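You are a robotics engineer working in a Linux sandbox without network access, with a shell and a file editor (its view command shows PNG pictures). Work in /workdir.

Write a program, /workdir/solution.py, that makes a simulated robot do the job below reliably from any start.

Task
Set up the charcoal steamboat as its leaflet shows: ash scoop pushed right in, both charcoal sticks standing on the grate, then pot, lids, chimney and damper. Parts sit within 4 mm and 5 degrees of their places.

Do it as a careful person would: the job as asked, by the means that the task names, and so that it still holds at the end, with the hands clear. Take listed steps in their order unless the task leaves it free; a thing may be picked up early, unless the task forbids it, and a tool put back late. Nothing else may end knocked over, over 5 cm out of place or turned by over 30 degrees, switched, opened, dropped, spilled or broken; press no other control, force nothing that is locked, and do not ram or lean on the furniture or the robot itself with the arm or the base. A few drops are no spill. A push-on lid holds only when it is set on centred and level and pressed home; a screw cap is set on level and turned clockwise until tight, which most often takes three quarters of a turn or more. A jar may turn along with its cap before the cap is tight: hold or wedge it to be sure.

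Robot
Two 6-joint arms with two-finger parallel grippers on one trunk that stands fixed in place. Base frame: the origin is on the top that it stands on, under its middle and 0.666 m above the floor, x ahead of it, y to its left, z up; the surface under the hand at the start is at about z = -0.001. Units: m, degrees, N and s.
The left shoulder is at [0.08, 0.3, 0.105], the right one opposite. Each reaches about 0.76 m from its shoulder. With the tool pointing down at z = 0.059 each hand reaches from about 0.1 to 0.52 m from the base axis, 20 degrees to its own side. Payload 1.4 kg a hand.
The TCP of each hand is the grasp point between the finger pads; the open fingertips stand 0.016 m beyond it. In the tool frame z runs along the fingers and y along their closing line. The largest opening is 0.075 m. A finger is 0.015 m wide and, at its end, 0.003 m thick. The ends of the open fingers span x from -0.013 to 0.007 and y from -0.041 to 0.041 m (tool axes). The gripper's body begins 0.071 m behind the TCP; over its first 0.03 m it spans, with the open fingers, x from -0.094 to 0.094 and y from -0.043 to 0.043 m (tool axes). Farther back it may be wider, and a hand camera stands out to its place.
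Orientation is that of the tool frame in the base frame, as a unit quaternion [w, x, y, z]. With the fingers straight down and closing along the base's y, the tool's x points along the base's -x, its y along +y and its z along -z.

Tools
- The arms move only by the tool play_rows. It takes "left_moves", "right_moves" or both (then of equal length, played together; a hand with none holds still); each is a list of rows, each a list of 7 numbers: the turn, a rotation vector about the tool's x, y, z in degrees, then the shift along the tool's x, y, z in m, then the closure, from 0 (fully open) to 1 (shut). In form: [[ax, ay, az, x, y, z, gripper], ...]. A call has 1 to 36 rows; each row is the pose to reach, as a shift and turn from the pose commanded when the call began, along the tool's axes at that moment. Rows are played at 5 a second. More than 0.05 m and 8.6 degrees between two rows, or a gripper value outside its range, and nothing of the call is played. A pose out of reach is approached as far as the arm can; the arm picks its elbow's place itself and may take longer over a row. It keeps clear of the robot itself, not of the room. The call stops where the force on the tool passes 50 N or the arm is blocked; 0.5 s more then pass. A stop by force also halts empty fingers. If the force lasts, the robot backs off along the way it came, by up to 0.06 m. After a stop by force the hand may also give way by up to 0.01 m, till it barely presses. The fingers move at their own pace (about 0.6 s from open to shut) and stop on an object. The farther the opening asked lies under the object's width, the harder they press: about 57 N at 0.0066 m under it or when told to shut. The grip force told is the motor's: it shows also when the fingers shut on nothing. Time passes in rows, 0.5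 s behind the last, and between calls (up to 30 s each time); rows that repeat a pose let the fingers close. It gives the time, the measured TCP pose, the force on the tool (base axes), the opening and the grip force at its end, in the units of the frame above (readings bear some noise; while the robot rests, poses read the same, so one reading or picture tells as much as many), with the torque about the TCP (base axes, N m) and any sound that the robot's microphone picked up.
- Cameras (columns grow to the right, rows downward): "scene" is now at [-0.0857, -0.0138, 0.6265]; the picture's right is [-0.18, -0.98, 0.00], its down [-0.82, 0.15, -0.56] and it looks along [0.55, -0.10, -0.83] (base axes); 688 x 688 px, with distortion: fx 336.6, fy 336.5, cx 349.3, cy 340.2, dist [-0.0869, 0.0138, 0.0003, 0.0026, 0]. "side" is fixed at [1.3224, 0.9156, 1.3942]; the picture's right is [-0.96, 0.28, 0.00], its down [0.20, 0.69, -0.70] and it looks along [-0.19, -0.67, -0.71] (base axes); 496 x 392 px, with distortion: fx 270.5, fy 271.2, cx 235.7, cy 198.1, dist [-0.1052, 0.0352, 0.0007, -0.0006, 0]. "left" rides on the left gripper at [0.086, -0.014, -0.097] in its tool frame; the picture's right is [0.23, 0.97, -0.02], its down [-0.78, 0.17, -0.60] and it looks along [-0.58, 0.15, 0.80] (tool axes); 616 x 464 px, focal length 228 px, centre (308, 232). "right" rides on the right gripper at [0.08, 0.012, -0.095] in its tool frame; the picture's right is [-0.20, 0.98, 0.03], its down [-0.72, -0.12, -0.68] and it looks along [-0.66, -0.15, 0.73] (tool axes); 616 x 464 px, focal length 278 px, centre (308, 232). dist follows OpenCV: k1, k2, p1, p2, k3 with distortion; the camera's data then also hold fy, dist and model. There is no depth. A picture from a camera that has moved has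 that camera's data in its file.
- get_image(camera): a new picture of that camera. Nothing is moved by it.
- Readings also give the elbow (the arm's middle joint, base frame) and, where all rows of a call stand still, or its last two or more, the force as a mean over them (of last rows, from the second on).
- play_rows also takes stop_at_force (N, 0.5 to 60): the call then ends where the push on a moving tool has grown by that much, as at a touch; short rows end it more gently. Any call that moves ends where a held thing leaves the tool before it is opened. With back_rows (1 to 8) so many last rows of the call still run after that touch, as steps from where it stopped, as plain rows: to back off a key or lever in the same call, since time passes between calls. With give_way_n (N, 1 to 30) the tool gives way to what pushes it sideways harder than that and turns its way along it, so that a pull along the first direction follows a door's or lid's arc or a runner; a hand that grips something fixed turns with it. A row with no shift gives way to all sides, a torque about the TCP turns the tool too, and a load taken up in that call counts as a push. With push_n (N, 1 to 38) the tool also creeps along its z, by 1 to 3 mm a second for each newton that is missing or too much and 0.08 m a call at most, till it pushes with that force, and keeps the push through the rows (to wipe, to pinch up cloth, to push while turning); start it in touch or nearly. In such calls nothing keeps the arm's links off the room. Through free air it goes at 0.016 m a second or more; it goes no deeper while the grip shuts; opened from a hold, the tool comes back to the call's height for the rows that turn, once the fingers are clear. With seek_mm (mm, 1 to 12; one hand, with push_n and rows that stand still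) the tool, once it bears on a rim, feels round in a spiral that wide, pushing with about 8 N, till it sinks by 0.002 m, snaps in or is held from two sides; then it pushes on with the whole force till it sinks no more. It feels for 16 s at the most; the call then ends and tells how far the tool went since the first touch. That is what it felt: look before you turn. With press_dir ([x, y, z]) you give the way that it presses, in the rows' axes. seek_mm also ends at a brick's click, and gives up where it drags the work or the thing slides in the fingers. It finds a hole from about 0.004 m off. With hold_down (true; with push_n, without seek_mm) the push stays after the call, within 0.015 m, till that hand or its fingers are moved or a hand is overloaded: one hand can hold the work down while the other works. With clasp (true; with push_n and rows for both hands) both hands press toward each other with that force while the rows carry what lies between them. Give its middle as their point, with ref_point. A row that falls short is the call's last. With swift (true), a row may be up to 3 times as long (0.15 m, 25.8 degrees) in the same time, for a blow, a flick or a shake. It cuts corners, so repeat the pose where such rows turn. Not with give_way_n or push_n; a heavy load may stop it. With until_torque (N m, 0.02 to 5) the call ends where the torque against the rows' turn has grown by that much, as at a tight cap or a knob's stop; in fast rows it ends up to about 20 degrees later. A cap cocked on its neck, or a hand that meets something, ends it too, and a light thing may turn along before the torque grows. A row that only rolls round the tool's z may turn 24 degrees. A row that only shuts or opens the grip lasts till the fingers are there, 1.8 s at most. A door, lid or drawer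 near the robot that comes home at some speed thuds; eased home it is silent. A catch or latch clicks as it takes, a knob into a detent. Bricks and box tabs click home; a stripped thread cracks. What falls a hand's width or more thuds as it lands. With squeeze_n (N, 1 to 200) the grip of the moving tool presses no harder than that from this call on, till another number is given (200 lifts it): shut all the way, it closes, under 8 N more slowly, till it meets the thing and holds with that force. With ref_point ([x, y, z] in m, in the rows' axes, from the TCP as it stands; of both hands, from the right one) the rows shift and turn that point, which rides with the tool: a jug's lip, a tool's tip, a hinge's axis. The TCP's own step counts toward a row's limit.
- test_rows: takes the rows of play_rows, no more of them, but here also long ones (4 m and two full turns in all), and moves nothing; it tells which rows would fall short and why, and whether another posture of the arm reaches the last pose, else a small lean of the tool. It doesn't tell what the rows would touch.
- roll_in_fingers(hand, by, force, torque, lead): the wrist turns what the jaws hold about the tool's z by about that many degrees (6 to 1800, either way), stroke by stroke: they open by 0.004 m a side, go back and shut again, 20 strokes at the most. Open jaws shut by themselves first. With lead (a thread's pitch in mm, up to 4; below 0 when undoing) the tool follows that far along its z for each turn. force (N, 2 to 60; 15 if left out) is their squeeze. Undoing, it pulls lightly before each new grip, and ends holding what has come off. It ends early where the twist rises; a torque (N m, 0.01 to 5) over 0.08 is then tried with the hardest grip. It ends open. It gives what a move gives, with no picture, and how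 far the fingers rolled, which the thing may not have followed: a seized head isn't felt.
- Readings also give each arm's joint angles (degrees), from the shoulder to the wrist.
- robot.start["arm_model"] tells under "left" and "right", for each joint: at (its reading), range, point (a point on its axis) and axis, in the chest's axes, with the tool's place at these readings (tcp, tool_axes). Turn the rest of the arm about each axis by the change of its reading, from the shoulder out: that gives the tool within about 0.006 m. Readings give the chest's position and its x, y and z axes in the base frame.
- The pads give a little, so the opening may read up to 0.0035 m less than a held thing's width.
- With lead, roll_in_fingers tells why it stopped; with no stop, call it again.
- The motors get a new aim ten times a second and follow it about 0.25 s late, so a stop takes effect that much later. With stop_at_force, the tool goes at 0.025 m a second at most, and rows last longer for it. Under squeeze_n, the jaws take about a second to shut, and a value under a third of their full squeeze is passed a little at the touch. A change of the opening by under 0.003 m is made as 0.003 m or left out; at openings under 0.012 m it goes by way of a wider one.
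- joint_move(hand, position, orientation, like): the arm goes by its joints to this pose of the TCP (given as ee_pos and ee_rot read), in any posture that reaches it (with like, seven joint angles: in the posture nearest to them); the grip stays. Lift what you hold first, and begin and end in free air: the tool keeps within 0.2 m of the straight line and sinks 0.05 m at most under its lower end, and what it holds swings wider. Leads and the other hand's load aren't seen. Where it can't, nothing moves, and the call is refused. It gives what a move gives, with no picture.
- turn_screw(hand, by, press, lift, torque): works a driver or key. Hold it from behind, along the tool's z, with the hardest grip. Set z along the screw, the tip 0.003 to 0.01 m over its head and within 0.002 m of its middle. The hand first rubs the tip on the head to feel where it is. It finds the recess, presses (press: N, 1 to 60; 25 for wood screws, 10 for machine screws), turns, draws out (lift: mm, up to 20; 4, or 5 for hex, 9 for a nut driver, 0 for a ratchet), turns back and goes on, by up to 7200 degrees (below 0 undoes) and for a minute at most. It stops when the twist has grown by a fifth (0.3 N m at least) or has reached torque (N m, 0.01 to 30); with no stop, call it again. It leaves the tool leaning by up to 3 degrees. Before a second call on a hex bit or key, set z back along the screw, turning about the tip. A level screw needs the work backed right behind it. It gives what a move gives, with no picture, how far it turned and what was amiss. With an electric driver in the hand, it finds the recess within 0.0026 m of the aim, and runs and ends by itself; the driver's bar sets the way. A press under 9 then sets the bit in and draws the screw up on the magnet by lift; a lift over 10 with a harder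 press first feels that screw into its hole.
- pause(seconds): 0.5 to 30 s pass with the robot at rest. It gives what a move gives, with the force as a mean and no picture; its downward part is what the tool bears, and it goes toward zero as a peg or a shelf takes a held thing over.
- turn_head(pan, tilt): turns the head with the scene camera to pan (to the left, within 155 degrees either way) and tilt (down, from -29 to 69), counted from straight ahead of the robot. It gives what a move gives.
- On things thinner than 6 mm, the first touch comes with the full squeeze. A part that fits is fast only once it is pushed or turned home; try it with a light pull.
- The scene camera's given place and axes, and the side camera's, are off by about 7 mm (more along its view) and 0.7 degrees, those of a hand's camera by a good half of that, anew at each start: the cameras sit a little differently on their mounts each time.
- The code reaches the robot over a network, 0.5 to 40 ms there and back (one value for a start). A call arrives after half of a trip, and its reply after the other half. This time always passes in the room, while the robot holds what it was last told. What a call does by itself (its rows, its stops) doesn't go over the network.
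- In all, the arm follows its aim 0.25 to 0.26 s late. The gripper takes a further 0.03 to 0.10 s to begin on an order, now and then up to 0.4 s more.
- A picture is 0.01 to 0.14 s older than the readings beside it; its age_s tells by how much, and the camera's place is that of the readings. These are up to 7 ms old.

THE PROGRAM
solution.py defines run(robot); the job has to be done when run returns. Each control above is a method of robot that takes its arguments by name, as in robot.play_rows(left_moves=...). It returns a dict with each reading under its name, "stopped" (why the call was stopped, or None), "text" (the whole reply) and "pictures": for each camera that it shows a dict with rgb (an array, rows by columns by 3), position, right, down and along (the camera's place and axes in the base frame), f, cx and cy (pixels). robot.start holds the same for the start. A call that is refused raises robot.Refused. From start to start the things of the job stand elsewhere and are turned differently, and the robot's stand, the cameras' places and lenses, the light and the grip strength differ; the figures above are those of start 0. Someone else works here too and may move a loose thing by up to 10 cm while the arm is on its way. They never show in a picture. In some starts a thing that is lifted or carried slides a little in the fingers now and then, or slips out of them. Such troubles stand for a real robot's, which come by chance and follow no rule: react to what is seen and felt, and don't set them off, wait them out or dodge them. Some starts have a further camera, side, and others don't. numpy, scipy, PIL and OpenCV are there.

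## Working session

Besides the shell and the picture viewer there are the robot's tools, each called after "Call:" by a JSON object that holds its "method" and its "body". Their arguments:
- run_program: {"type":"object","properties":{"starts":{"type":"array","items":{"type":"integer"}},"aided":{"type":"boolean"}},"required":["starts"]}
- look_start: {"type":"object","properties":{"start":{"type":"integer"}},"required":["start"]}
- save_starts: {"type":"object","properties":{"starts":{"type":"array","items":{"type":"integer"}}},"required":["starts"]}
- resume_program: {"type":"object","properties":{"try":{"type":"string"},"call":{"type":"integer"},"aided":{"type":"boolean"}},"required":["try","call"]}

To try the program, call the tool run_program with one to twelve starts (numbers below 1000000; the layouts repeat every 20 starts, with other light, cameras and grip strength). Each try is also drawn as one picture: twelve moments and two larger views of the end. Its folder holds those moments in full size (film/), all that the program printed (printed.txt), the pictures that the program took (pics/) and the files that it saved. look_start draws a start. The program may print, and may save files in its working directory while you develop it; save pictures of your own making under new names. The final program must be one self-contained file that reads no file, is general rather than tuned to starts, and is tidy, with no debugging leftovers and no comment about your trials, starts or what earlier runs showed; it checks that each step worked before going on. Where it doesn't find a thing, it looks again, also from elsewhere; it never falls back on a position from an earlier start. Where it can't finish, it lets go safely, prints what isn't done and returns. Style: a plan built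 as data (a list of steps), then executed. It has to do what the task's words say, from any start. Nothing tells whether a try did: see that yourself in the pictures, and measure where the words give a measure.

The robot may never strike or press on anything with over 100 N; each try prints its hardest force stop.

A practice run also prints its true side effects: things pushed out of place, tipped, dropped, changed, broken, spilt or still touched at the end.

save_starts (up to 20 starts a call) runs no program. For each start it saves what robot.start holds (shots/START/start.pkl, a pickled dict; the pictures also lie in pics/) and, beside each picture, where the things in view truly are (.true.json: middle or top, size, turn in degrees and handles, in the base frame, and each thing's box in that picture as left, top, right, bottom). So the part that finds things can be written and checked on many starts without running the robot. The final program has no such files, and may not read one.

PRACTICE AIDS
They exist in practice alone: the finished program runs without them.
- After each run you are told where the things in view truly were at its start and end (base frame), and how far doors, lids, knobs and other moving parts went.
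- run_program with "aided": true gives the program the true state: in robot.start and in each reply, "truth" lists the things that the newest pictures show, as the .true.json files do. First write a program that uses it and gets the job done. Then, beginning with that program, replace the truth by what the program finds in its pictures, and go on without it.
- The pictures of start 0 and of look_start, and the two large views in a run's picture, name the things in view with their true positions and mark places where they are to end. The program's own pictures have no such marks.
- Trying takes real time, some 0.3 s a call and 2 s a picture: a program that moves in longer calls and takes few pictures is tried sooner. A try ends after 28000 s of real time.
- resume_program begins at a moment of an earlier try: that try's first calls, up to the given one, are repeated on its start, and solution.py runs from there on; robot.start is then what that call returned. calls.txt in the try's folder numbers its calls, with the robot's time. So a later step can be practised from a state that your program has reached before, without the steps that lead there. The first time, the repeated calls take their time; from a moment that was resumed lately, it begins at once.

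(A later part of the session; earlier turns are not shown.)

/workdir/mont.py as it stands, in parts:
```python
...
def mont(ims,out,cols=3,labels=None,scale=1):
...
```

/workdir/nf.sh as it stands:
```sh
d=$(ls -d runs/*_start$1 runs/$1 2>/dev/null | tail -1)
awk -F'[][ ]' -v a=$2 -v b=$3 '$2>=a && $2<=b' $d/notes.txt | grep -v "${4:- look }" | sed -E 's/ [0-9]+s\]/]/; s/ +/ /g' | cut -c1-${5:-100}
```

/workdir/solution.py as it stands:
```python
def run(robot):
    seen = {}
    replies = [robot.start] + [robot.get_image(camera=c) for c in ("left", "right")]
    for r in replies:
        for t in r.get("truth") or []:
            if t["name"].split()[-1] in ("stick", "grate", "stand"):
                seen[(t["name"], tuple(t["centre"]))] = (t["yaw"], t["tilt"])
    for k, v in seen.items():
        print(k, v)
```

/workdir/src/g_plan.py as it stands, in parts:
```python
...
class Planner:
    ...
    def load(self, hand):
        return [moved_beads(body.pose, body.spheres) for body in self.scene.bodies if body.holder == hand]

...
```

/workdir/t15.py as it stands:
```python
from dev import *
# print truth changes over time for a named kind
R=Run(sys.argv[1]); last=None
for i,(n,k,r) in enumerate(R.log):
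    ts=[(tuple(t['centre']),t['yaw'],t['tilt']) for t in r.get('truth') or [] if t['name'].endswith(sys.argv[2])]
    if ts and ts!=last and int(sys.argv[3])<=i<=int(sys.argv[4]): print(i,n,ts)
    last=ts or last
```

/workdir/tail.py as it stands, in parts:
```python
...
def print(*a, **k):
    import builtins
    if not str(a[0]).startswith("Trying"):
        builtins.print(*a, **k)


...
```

Call:
{"method": "resume_program", "body": {"try": "021_start104", "call": 435, "aided": true}}

```text
start 104: the program ran to its end; ended at 784 s after 2 calls; force stops 0; side effects: none; picture: runs/024_start104/film.png
truly, at the start (base frame, m): ash scoop middle [0.26, -0.166, 0.015], turned -90.0 degrees; fire grate middle [0.245, 0.082, 0.024], turned -12.0 degrees; charcoal stick middle [0.139, 0.231, 0.003], turned 87.0 degrees; charcoal stick middle [0.23, 0.206, 0.022], turned 100.0 degrees; steamboat pot middle [0.373, 0.162, 0.053], turned 126.0 degrees; half lid middle [0.391, -0.294, 0.015], turned 88.0 degrees; half lid middle [0.28, -0.292, 0.015], turned -89.0 degrees; chimney middle [0.458, -0.131, 0.036], turned 167.0 degrees; damper middle [0.418, -0.069, 0.019], turned 62.0 degrees; staff t-shirt middle [0.275, 0.439, 0.031], its own corners (two of the hem, then the upper outer ends) [[0.188, 0.429, -0.004], [0.285, 0.456, -0.007], [0.202, 0.318, 0.003], [0.21, 0.493, -0.007]], the middle of its top edge [0.379, 0.409, -0.004], 12% lying open; light soy bottle middle [0.593, -0.425, 0.112], turned 108.0 degrees; steamboat board middle [0.328, -0.054, -0.003], turned -89.0 degrees; steamboat stand middle [0.279, -0.055, 0.037], turned -89.0 degrees; steamboat leaflet middle [0.586, -0.068, 0.106], turned -89.0 degrees
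truly, at the end (base frame, m): ash scoop middle [0.242, -0.055, 0.026], turned -89.0 degrees; charcoal stick middle [0.279, -0.036, 0.069], turned 152.0 degrees; steamboat pot middle [0.28, -0.054, 0.115], turned 94.0 degrees; half lid middle [0.278, -0.009, 0.133], turned -179.0 degrees; half lid middle [0.28, -0.099, 0.133], turned 1.0 degrees; chimney middle [0.28, -0.054, 0.181], turned 137.0 degrees; damper middle [0.281, -0.054, 0.224], turned -30.0 degrees; staff t-shirt middle [0.275, 0.439, 0.031], its own corners (two of the hem, then the upper outer ends) [[0.188, 0.429, -0.004], [0.285, 0.456, -0.007], [0.202, 0.318, 0.003], [0.21, 0.493, -0.007]], the middle of its top edge [0.379, 0.409, -0.004], 12% lying open; light soy bottle middle [0.593, -0.425, 0.112], turned 108.0 degrees; steamboat stand middle [0.279, -0.055, 0.037], turned -89.0 degrees; steamboat board middle [0.328, -0.054, -0.003], turned -89.0 degrees; folded staff t-shirt middle [0.118, 0.676, 0.019], turned -88.0 degrees; folded staff t-shirt middle [0.113, 0.67, 0.001], turned -91.0 degrees; steamboat leaflet middle [0.586, -0.068, 0.106], turned -89.0 degrees
('fire grate', (0.279, -0.054, 0.065)) (91.0, 0)
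('charcoal stick', (0.279, -0.036, 0.069)) (152.0, 180)
('charcoal stick', (0.28, -0.073, 0.069)) (32.0, 0)
('steamboat stand', (0.279, -0.055, 0.037)) (-89.0, 0)
```

Call:
{"method": "resume_program", "body": {"try": "021_start105", "call": 545, "aided": true}}

```text
start 105: the program ran to its end; ended at 923 s after 2 calls; force stops 0; side effects: none; picture: runs/025_start105/film.png
truly, at the start (base frame, m): ash scoop middle [0.335, -0.103, 0.022], turned 87.0 degrees; fire grate middle [0.289, 0.21, 0.033], turned 22.0 degrees; charcoal stick middle [0.264, 0.353, 0.031], turned 60.0 degrees; charcoal stick middle [0.152, 0.387, 0.018], turned -5.0 degrees; steamboat pot middle [0.447, 0.284, 0.069], turned 91.0 degrees; half lid middle [0.48, -0.227, 0.021], turned -78.0 degrees; half lid middle [0.353, -0.259, 0.021], turned 140.0 degrees; chimney middle [0.519, -0.04, 0.048], turned -5.0 degrees; damper middle [0.485, 0.05, 0.026], turned 61.0 degrees; steamboat stand middle [0.338, 0.029, 0.049], turned -87.0 degrees; steamboat board middle [0.393, 0.032, 0.0], turned -87.0 degrees; staff t-shirt middle [0.306, 0.602, 0.042], its own corners (two of the hem, then the upper outer ends) [[0.205, 0.588, -0.003], [0.316, 0.623, -0.005], [0.228, 0.459, 0.006], [0.228, 0.663, -0.006]], the middle of its top edge [0.427, 0.574, -0.002], 12% lying open; steamboat leaflet middle [0.687, 0.048, 0.148], turned -87.0 degrees
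truly, at the end (base frame, m): ash scoop middle [0.297, 0.026, 0.035], turned -87.0 degrees; charcoal stick middle [0.339, 0.008, 0.089], turned -27.0 degrees; charcoal stick middle [0.336, 0.049, 0.089], turned 153.0 degrees; steamboat pot middle [0.336, 0.028, 0.145], turned 95.0 degrees; half lid middle [0.34, -0.023, 0.168], turned 3.0 degrees; half lid middle [0.333, 0.08, 0.168], turned -177.0 degrees; chimney middle [0.337, 0.029, 0.228], turned -31.0 degrees; damper middle [0.338, 0.028, 0.281], turned 96.0 degrees; staff t-shirt middle [0.306, 0.602, 0.042], its own corners (two of the hem, then the upper outer ends) [[0.205, 0.588, -0.003], [0.316, 0.623, -0.005], [0.228, 0.459, 0.006], [0.228, 0.663, -0.006]], the middle of its top edge [0.427, 0.574, -0.002], 12% lying open; steamboat stand middle [0.338, 0.029, 0.049], turned -87.0 degrees; steamboat board middle [0.393, 0.032, 0.0], turned -87.0 degrees
('fire grate', (0.337, 0.03, 0.085)) (93.0, 0)
('charcoal stick', (0.339, 0.008, 0.089)) (-27.0, 0)
('charcoal stick', (0.336, 0.049, 0.089)) (153.0, 0)
('steamboat stand', (0.338, 0.029, 0.049)) (-87.0, 0)
```

Call:
{"method": "resume_program", "body": {"try": "021_start106", "call": 314, "aided": true}}

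```text
start 106: the program ran to its end; ended at 515 s after 2 calls; force stops 0; side effects: none; picture: runs/026_start106/film.png
truly, at the start (base frame, m): ash scoop middle [0.256, -0.171, 0.023], turned 95.0 degrees; fire grate middle [0.215, 0.11, 0.032], turned -115.0 degrees; charcoal stick middle [0.116, 0.193, 0.011], turned 94.0 degrees; charcoal stick middle [0.173, 0.236, 0.03], turned -175.0 degrees; steamboat pot middle [0.375, 0.171, 0.062], turned -97.0 degrees; half lid middle [0.424, -0.269, 0.022], turned 101.0 degrees; half lid middle [0.303, -0.285, 0.022], turned -83.0 degrees; chimney middle [0.419, -0.132, 0.044], turned 173.0 degrees; damper middle [0.43, -0.033, 0.026], turned -132.0 degrees; staff t-shirt middle [0.233, 0.448, 0.039], its own corners (two of the hem, then the upper outer ends) [[0.146, 0.432, 0.003], [0.24, 0.466, 0.0], [0.169, 0.321, 0.01], [0.163, 0.498, 0.0]], the middle of its top edge [0.338, 0.427, 0.003], 12% lying open; light soy bottle middle [0.547, -0.498, 0.12], turned 101.0 degrees; steamboat board middle [0.323, -0.042, 0.004], turned -85.0 degrees; steamboat stand middle [0.276, -0.047, 0.045], turned -85.0 degrees; steamboat leaflet middle [0.577, -0.02, 0.116], turned -85.0 degrees
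truly, at the end (base frame, m): ash scoop middle [0.237, -0.051, 0.034], turned -85.0 degrees; fire grate middle [0.275, -0.048, 0.075], turned -85.0 degrees; charcoal stick middle [0.274, -0.029, 0.078], turned -26.0 degrees; steamboat pot middle [0.277, -0.046, 0.126], turned -85.0 degrees; half lid middle [0.272, 0.002, 0.144], turned -176.0 degrees; half lid middle [0.28, -0.094, 0.144], turned 5.0 degrees; chimney middle [0.277, -0.045, 0.194], turned 116.0 degrees; damper middle [0.277, -0.045, 0.239], turned -156.0 degrees; staff t-shirt middle [0.233, 0.448, 0.039], its own corners (two of the hem, then the upper outer ends) [[0.146, 0.432, 0.003], [0.24, 0.466, 0.0], [0.169, 0.321, 0.01], [0.163, 0.498, 0.0]], the middle of its top edge [0.338, 0.427, 0.003], 12% lying open; light soy bottle middle [0.547, -0.498, 0.12], turned 101.0 degrees; steamboat stand middle [0.276, -0.047, 0.045], turned -85.0 degrees; steamboat board middle [0.323, -0.042, 0.004], turned -85.0 degrees; folded staff t-shirt middle [0.057, 0.674, 0.026], turned -84.0 degrees; folded staff t-shirt middle [0.052, 0.668, 0.008], turned -86.0 degrees
('fire grate', (0.275, -0.048, 0.075)) (-85.0, 0)
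('charcoal stick', (0.274, -0.029, 0.078)) (-26.0, 180)
('charcoal stick', (0.277, -0.07, 0.078)) (-145.0, 0)
('steamboat stand', (0.276, -0.047, 0.045)) (-85.0, 0)
```

Call:
{"method": "resume_program", "body": {"try": "021_start107", "call": 462, "aided": true}}

```text
start 107: the simulator could not run this start; take another
```

Call:
{"method": "resume_program", "body": {"try": "021_start108", "call": 404, "aided": true}}

```text
start 108: the program ran to its end; ended at 634 s after 2 calls; force stops 0; side effects: none; picture: runs/028_start108/film.png
truly, at the start (base frame, m): ash scoop middle [0.326, -0.102, 0.023], turned 81.0 degrees; fire grate middle [0.286, 0.246, 0.033], turned -123.0 degrees; charcoal stick middle [0.245, 0.313, 0.031], turned 119.0 degrees; charcoal stick middle [0.252, 0.376, 0.031], turned -86.0 degrees; steamboat pot middle [0.434, 0.326, 0.066], turned -72.0 degrees; half lid middle [0.547, -0.25, 0.023], turned -66.0 degrees; half lid middle [0.378, -0.281, 0.023], turned -94.0 degrees; chimney middle [0.468, -0.109, 0.047], turned -122.0 degrees; damper middle [0.549, 0.046, 0.027], turned -137.0 degrees; steamboat stand middle [0.344, 0.065, 0.047], turned -85.0 degrees; steamboat board middle [0.398, 0.07, 0.003], turned -85.0 degrees; steamboat leaflet middle [0.687, 0.095, 0.142], turned -85.0 degrees; staff t-shirt middle [0.295, 0.628, 0.044], its own corners (two of the hem, then the upper outer ends) [[0.197, 0.61, 0.003], [0.305, 0.65, -0.001], [0.222, 0.484, 0.009], [0.216, 0.685, -0.001]], the middle of its top edge [0.416, 0.604, 0.003], 12% lying open; oyster sauce bottle middle [0.516, 0.637, 0.129], turned 139.0 degrees
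truly, at the end (base frame, m): ash scoop middle [0.304, 0.061, 0.035], turned -86.0 degrees; charcoal stick middle [0.342, 0.087, 0.083], turned 94.0 degrees; charcoal stick middle [0.347, 0.045, 0.083], turned 94.0 degrees; steamboat pot middle [0.344, 0.066, 0.134], turned -86.0 degrees; half lid middle [0.348, 0.016, 0.154], turned 4.0 degrees; half lid middle [0.341, 0.115, 0.154], turned -175.0 degrees; chimney middle [0.345, 0.065, 0.209], turned -179.0 degrees; damper middle [0.346, 0.065, 0.257], turned -137.0 degrees; staff t-shirt middle [0.295, 0.628, 0.044], its own corners (two of the hem, then the upper outer ends) [[0.197, 0.61, 0.003], [0.305, 0.65, -0.001], [0.222, 0.484, 0.009], [0.216, 0.685, -0.001]], the middle of its top edge [0.416, 0.604, 0.003], 12% lying open; steamboat stand middle [0.344, 0.065, 0.047], turned -85.0 degrees; steamboat board middle [0.398, 0.07, 0.003], turned -85.0 degrees; oyster sauce bottle middle [0.516, 0.637, 0.129], turned 139.0 degrees
('fire grate', (0.344, 0.066, 0.079)) (95.0, 0)
('charcoal stick', (0.342, 0.087, 0.083)) (94.0, 0)
('charcoal stick', (0.347, 0.045, 0.083)) (94.0, 0)
('steamboat stand', (0.344, 0.065, 0.047)) (-85.0, 0)
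```

```bash
cd /workdir && cp old/final_021.py solution.py && md5sum solution.py
```

```text
e61e58ec7c3fbdd2f1b8198aa3e01836  solution.py
```

```bash
cd /workdir && cat mont.py; cat runs/021_start107/printed.txt; ls runs/021_start107/film; python - <<'EOF'
import cv2,glob,numpy as np
fs=sorted(glob.glob('runs/021_start107/pics/*_right.png'))
print(len(fs))
sel=fs[55:95:2]
ims=[]
for f in sel:
    im=cv2.resize(cv2.imread(f)[::-1,::-1],None,fx=.45,fy=.45); im=np.ascontiguousarray(im); cv2.putText(im,f.split('/')[-1][:3],(3,14),0,.5,(0,0,255),2); ims.append(im)
cv2.imwrite('v/a.png',np.vstack([np.hstack(ims[i:i+5]) for i in range(0,20,5)]))
EOF
```

```text
import sys,cv2,pickle,numpy as np
def mont(ims,out,cols=3,labels=None,scale=1):
    ims=[np.ascontiguousarray(i) for i in ims]
    if scale!=1: ims=[cv2.resize(i,None,fx=scale,fy=scale,interpolation=cv2.INTER_AREA if scale<1 else cv2.INTER_CUBIC) for i in ims]
    h,w=ims[0].shape[:2]
    ims=[i if i.shape[:2]==(h,w) else cv2.resize(i,(w,h)) for i in ims]
    if labels is not None:
        for i,l in zip(ims,labels): cv2.putText(i,str(l),(5,h-10),0,0.6,(0,255,255),2)
    while len(ims)%cols: ims.append(np.zeros_like(ims[0]))
    cv2.imwrite(out,np.vstack([np.hstack(ims[i:i+cols]) for i in range(0,len(ims),cols)]))
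if __name__=='__main__':
    st,log=pickle.load(open(sys.argv[1],'rb'))
    idx=list(map(int,sys.argv[3:]))
    mont([log[i]['im']['pictures'][log[i]['h']]['rgb'][::-1,::-1,::-1] for i in idx],sys.argv[2],3,idx)
Trying again, as the scoop isn't where it was.
Trying again, as the first lid has left the fingers.
The steamboat is set up.
00_0s.png
01_47s.png
02_74s.png
03_107s.png
04_139s.png
05_175s.png
06_218s.png
07_284s.png
08_392s.png
09_500s.png
10_622s.png
11_756s.png
108
```

View /workdir/v/a.png

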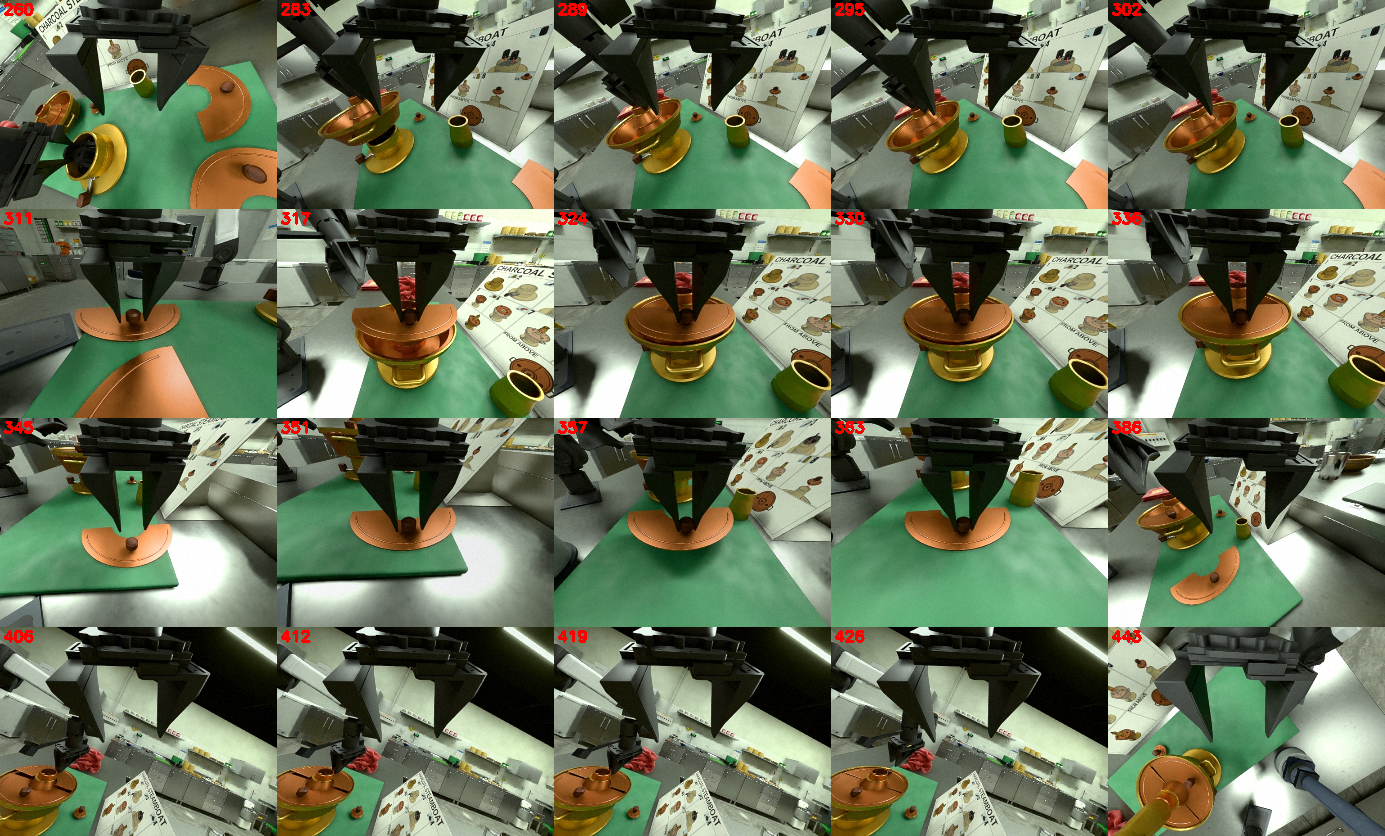

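```bash
cd /workdir && ls runs/021_start107/pics | grep "png" | awk -F_ '$1>=250 && $1<=290' | tr '\n' ' '; python - <<'EOF'
import cv2,glob,numpy as np,json
from mont import mont
fs=[f for f in sorted(glob.glob('runs/021_start107/pics/*.png')) if 256<=int(f.split('/')[-1][:3])<=283]
ims=[];L=[]
for f in fs:
    j=json.load(open(f[:-3]+'json')); p=np.array([.299,.102,.06])-j['position']; x,y,z=[np.dot(p,j[k]) for k in('right','down','along')]
    u,v=j['cx']+j['f']*x/z,j['cy']+j['f']*y/z
    if z<0 or not(0<u<616 and 0<v<464): continue
    s=400/(0.17*j['f']/z); im=cv2.warpAffine(cv2.imread(f),np.array([[s,0,200-s*u],[0,s,200-s*v]]),(400,400),flags=cv2.INTER_CUBIC)
    ims.append(np.uint8((im[::-1,::-1]/255)**.55*255)); L.append(f.split('/')[-1][:5])
mont(ims[:8],'v/a.png',4,L)
EOF
```

```text
250_left.png 251_right.png 253_left.png 254_right.png 256_left.png 257_right.png 259_left.png 260_right.png 263_left.png 264_right.png 268_left.png 272_left.png 274_left.png 276_left.png 279_left.png 282_left.png 283_right.png 285_left.png 286_right.png 288_left.png 289_right.png 
```

View /workdir/v/a.png

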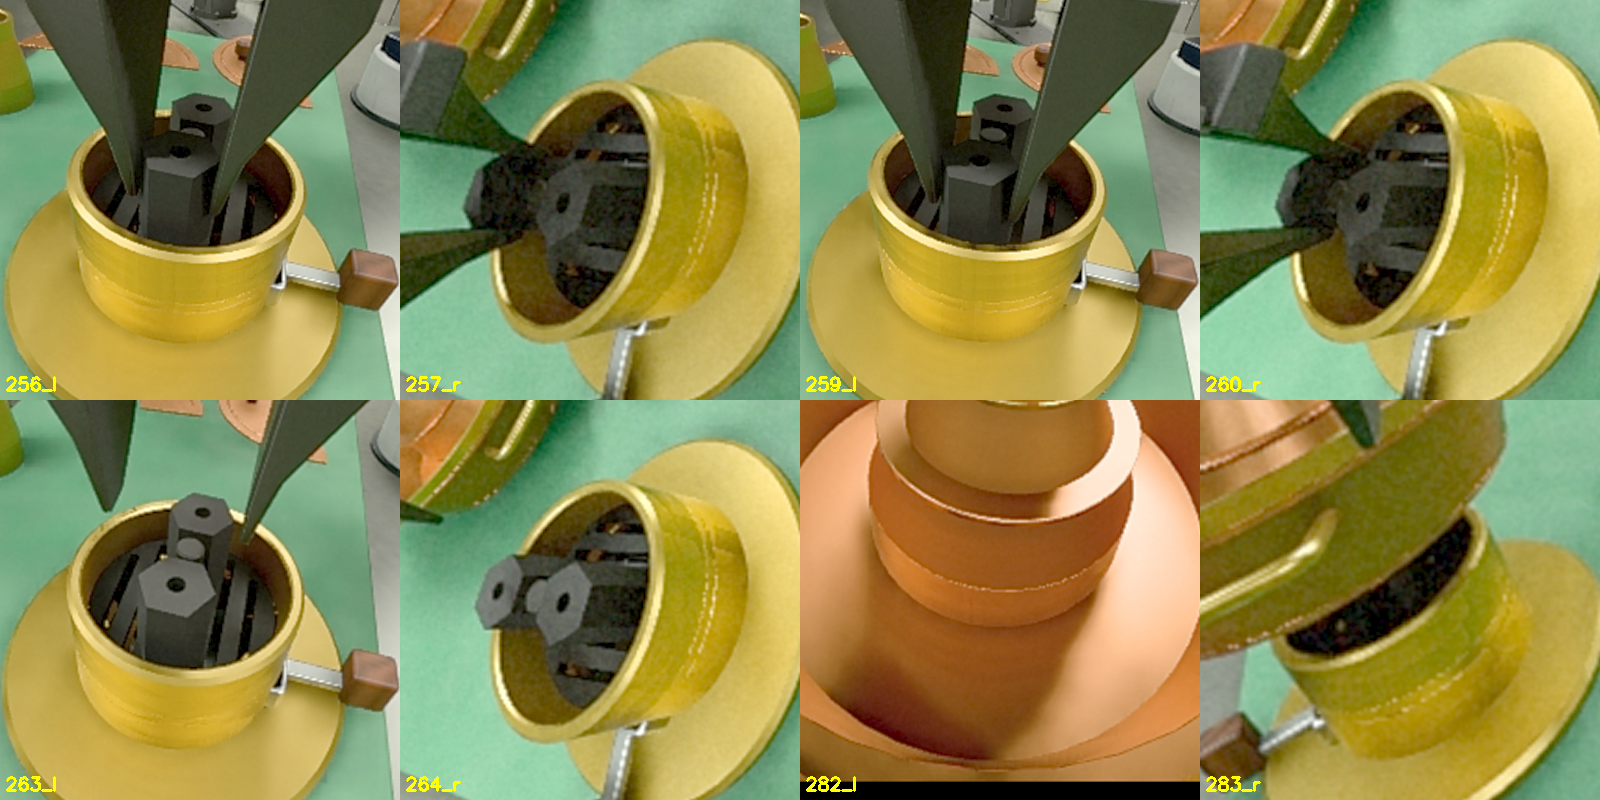

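```bash
cd /workdir && cat > pv.py <<'EOF'
import cv2,glob,numpy as np,json,sys
from mont import mont
d,a,b,step=sys.argv[1],*map(int,sys.argv[2:5]); P=np.array(eval(sys.argv[5])); W=float(sys.argv[6]); hand=sys.argv[7] if len(sys.argv)>7 else ''
fs=[f for f in sorted(glob.glob(f'runs/{d}/pics/*{hand}.png')) if a<=int(f.split('/')[-1][:3])<=b]
ims=[];L=[];N=300
for f in fs[::step]:
    j=json.load(open(f[:-3]+'json')); p=P-j['position']; x,y,z=[np.dot(p,j[k]) for k in('right','down','along')]
    u,v=j['cx']+j['f']*x/z,j['cy']+j['f']*y/z; s=N/(W*j['f']/z) if W else N/616
    if not W: u,v=308,232
    elif z<0 or not(0<u<616 and 0<v<464): continue
    im=cv2.warpAffine(cv2.imread(f),np.array([[s,0,N/2-s*u],[0,s,N/2-s*v]]),(N,N),flags=cv2.INTER_CUBIC)
    ims.append(np.uint8((im[::-1,::-1]/255)**.75*255)); L.append(f.split('/')[-1][:5])
print(len(ims)); mont(ims[:20],'v/a.png',5,L)
EOF
grep -v "get_image$\|play_rows$" runs/021_start105/calls.txt runs/021_start104/calls.txt | cut -c1-200; python pv.py 021_start105 280 450 3 "(.338,.029,.16)" 0.3 left
```

```text
14
```

View /workdir/v/a.png

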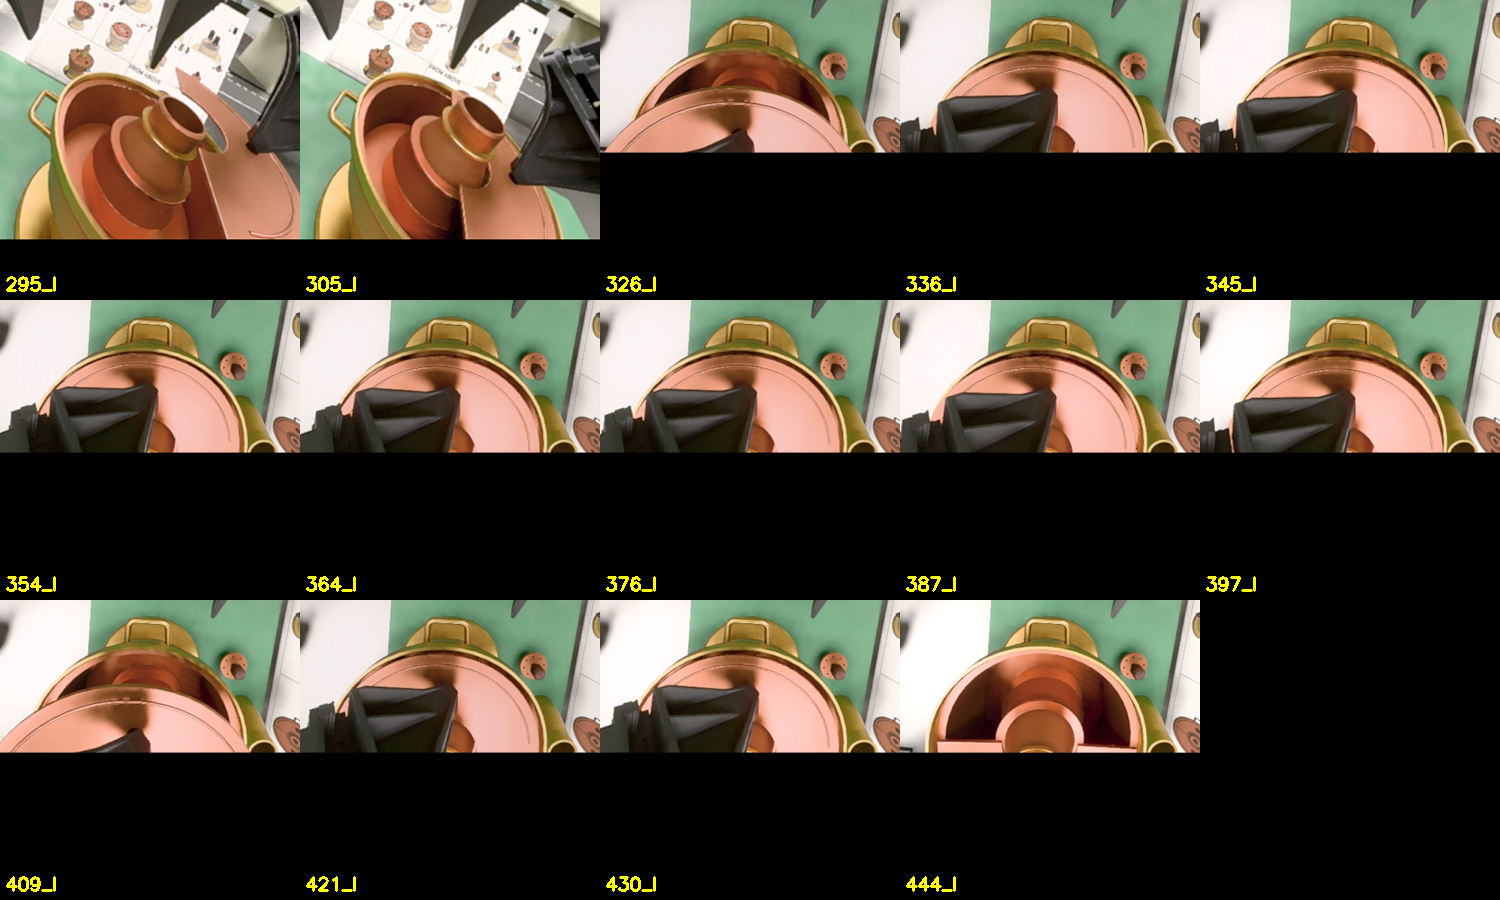

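```bash
cd /workdir && python pv.py 021_start105 325 435 3 "(.338,.029,.16)" 0.26 right; sh nf.sh 65 340 380 'look' 150; python t15.py 65 lid 340 380 | cut -c1-120
```

```text
11
[343] glide right [ 3.4 -0.9 5.2] left [ 0.1 -2.2 1.2] 0.4
[344] glide right [ 0.1 -2.2 -37.6] left [ 0.3 -1.6 0.5] 0.7
[346] line up [-0.5 1. -1.8] 0.9
[347] glide right [ 0.1 -1.2 1.7] left [-0. -1.8 1.6] 0.5
[349] line up [ 0.5 1.3 -1.8] 0.4
[350] glide right [-0.6 -1.4 1.9] left [ 0. -0.7 0.1] 0.5
[352] line up [ 0.4 0.5 -0. ] 0.3
[353] glide right [-0.4 -0.6 -9.1] left [-0.1 -1.7 -1.2] 0.3
[355] line up [1.5 1. 1.1] 1.2
[356] glide right [-1. -0.8 -1.1] left [-0.7 -1.1 -3.5] 0.8
[358] line up [0.7 1.2 3.7] 0.2
[358] RETREAT [0.7 1.2 9.4] [-0.5 -0.8 0. ]
[359] glide right [-0.2 -0.5 5.2] left [-1. -1.1 -3.3] 0.7
[360] glide right [-1.7 0.4 34.4] left [-0.6 -0.1 -2.4] 0.5
[363] glide right [ -1.2 -2.5 -39.5] left [0.3 0.2 1.8] 0.7
[365] line up [-0.2 -0.5 -3.2] 0.6
[366] glide right [0. 0.4 3.2] left [ 0.1 -0.8 -0. ] 0.6
[368] line up [0. 0.6 0.3] 0.8
[370] glide right [-0.3 -0.5 -9.5] left [-0.2 1.3 0.3] 0.2
[372] line up [-0.2 -0.9 -0.7] 0.3
[373] glide right [ 0.3 0.9 -6.7] left [-0.1 -0.3 -2.4] 0.2
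[375] sits? first lid [ 0. -0.8 1.2] 0.3
[376] glide right [0. 0. 0.] left [ 1. -1.4 1.6] 0.3
[378] glide right [ 0. -0.2 53.6] left [-0.3 -1.7 0.9] 0.2
[380] SITS? first lid [ 0.2 0.1 -0.1] 0.3
[380] MOVE chimney right cost 0.5 to [337.8 31.3 180.2] tilt 45.0 width 44.8 slant 0.3 0.0
342 play_rows [((0.342, -0.023, 0.168), 3.0, 0), ((0.336, 0.082, 0.22), -177.0, 0)]
343 play_rows [((0.342, -0.023, 0.168), 3.0, 0), ((0.336, 0.081, 0.181), -177.0, 1)]
346 play_rows [((0.342, -0.023, 0.168), 3.0, 0), ((0.337, 0.081, 0.181), -177.0, 1)]
349 play_rows [((0.342, -0.023, 0.168), 3.0, 0), ((0.337, 0.081, 0.183), -176.0, 1)]
352 play_rows [((0.342, -0.023, 0.168), 3.0, 0), ((0.337, 0.081, 0.175), -176.0, 0)]
355 play_rows [((0.342, -0.023, 0.168), 3.0, 0), ((0.337, 0.081, 0.178), -177.0, 0)]
358 play_rows [((0.342, -0.023, 0.168), 3.0, 0), ((0.337, 0.081, 0.186), -176.0, 0)]
359 play_rows [((0.342, -0.023, 0.168), 3.0, 0), ((0.337, 0.082, 0.222), -177.0, 0)]
362 play_rows [((0.342, -0.023, 0.168), 3.0, 0), ((0.336, 0.079, 0.18), -177.0, 1)]
365 play_rows [((0.342, -0.023, 0.168), 3.0, 0), ((0.336, 0.08, 0.183), -177.0, 0)]
368 play_rows [((0.342, -0.023, 0.168), 3.0, 0), ((0.335, 0.079, 0.173), -176.0, 0)]
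372 play_rows [((0.342, -0.023, 0.168), 3.0, 0), ((0.336, 0.079, 0.169), -176.0, 0)]
375 play_rows [((0.342, -0.023, 0.168), 3.0, 0), ((0.337, 0.08, 0.168), -176.0, 0)]
```

View /workdir/v/a.png

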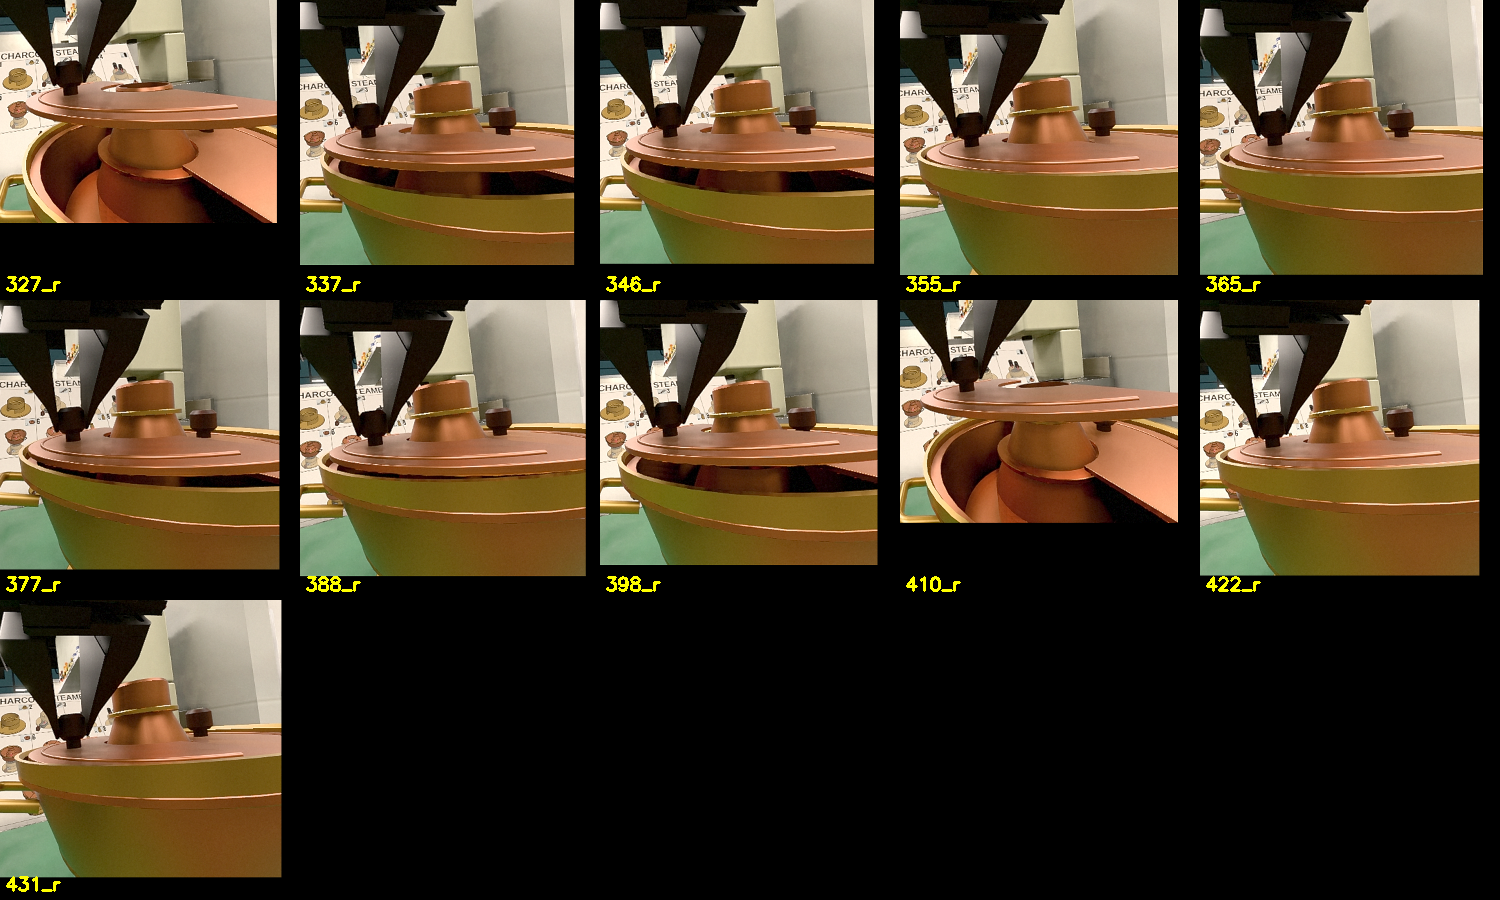

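```bash
cd /workdir && python pv.py 021_start104 120 250 2 "(0,0,0)" 0 left
```

```text
17
```

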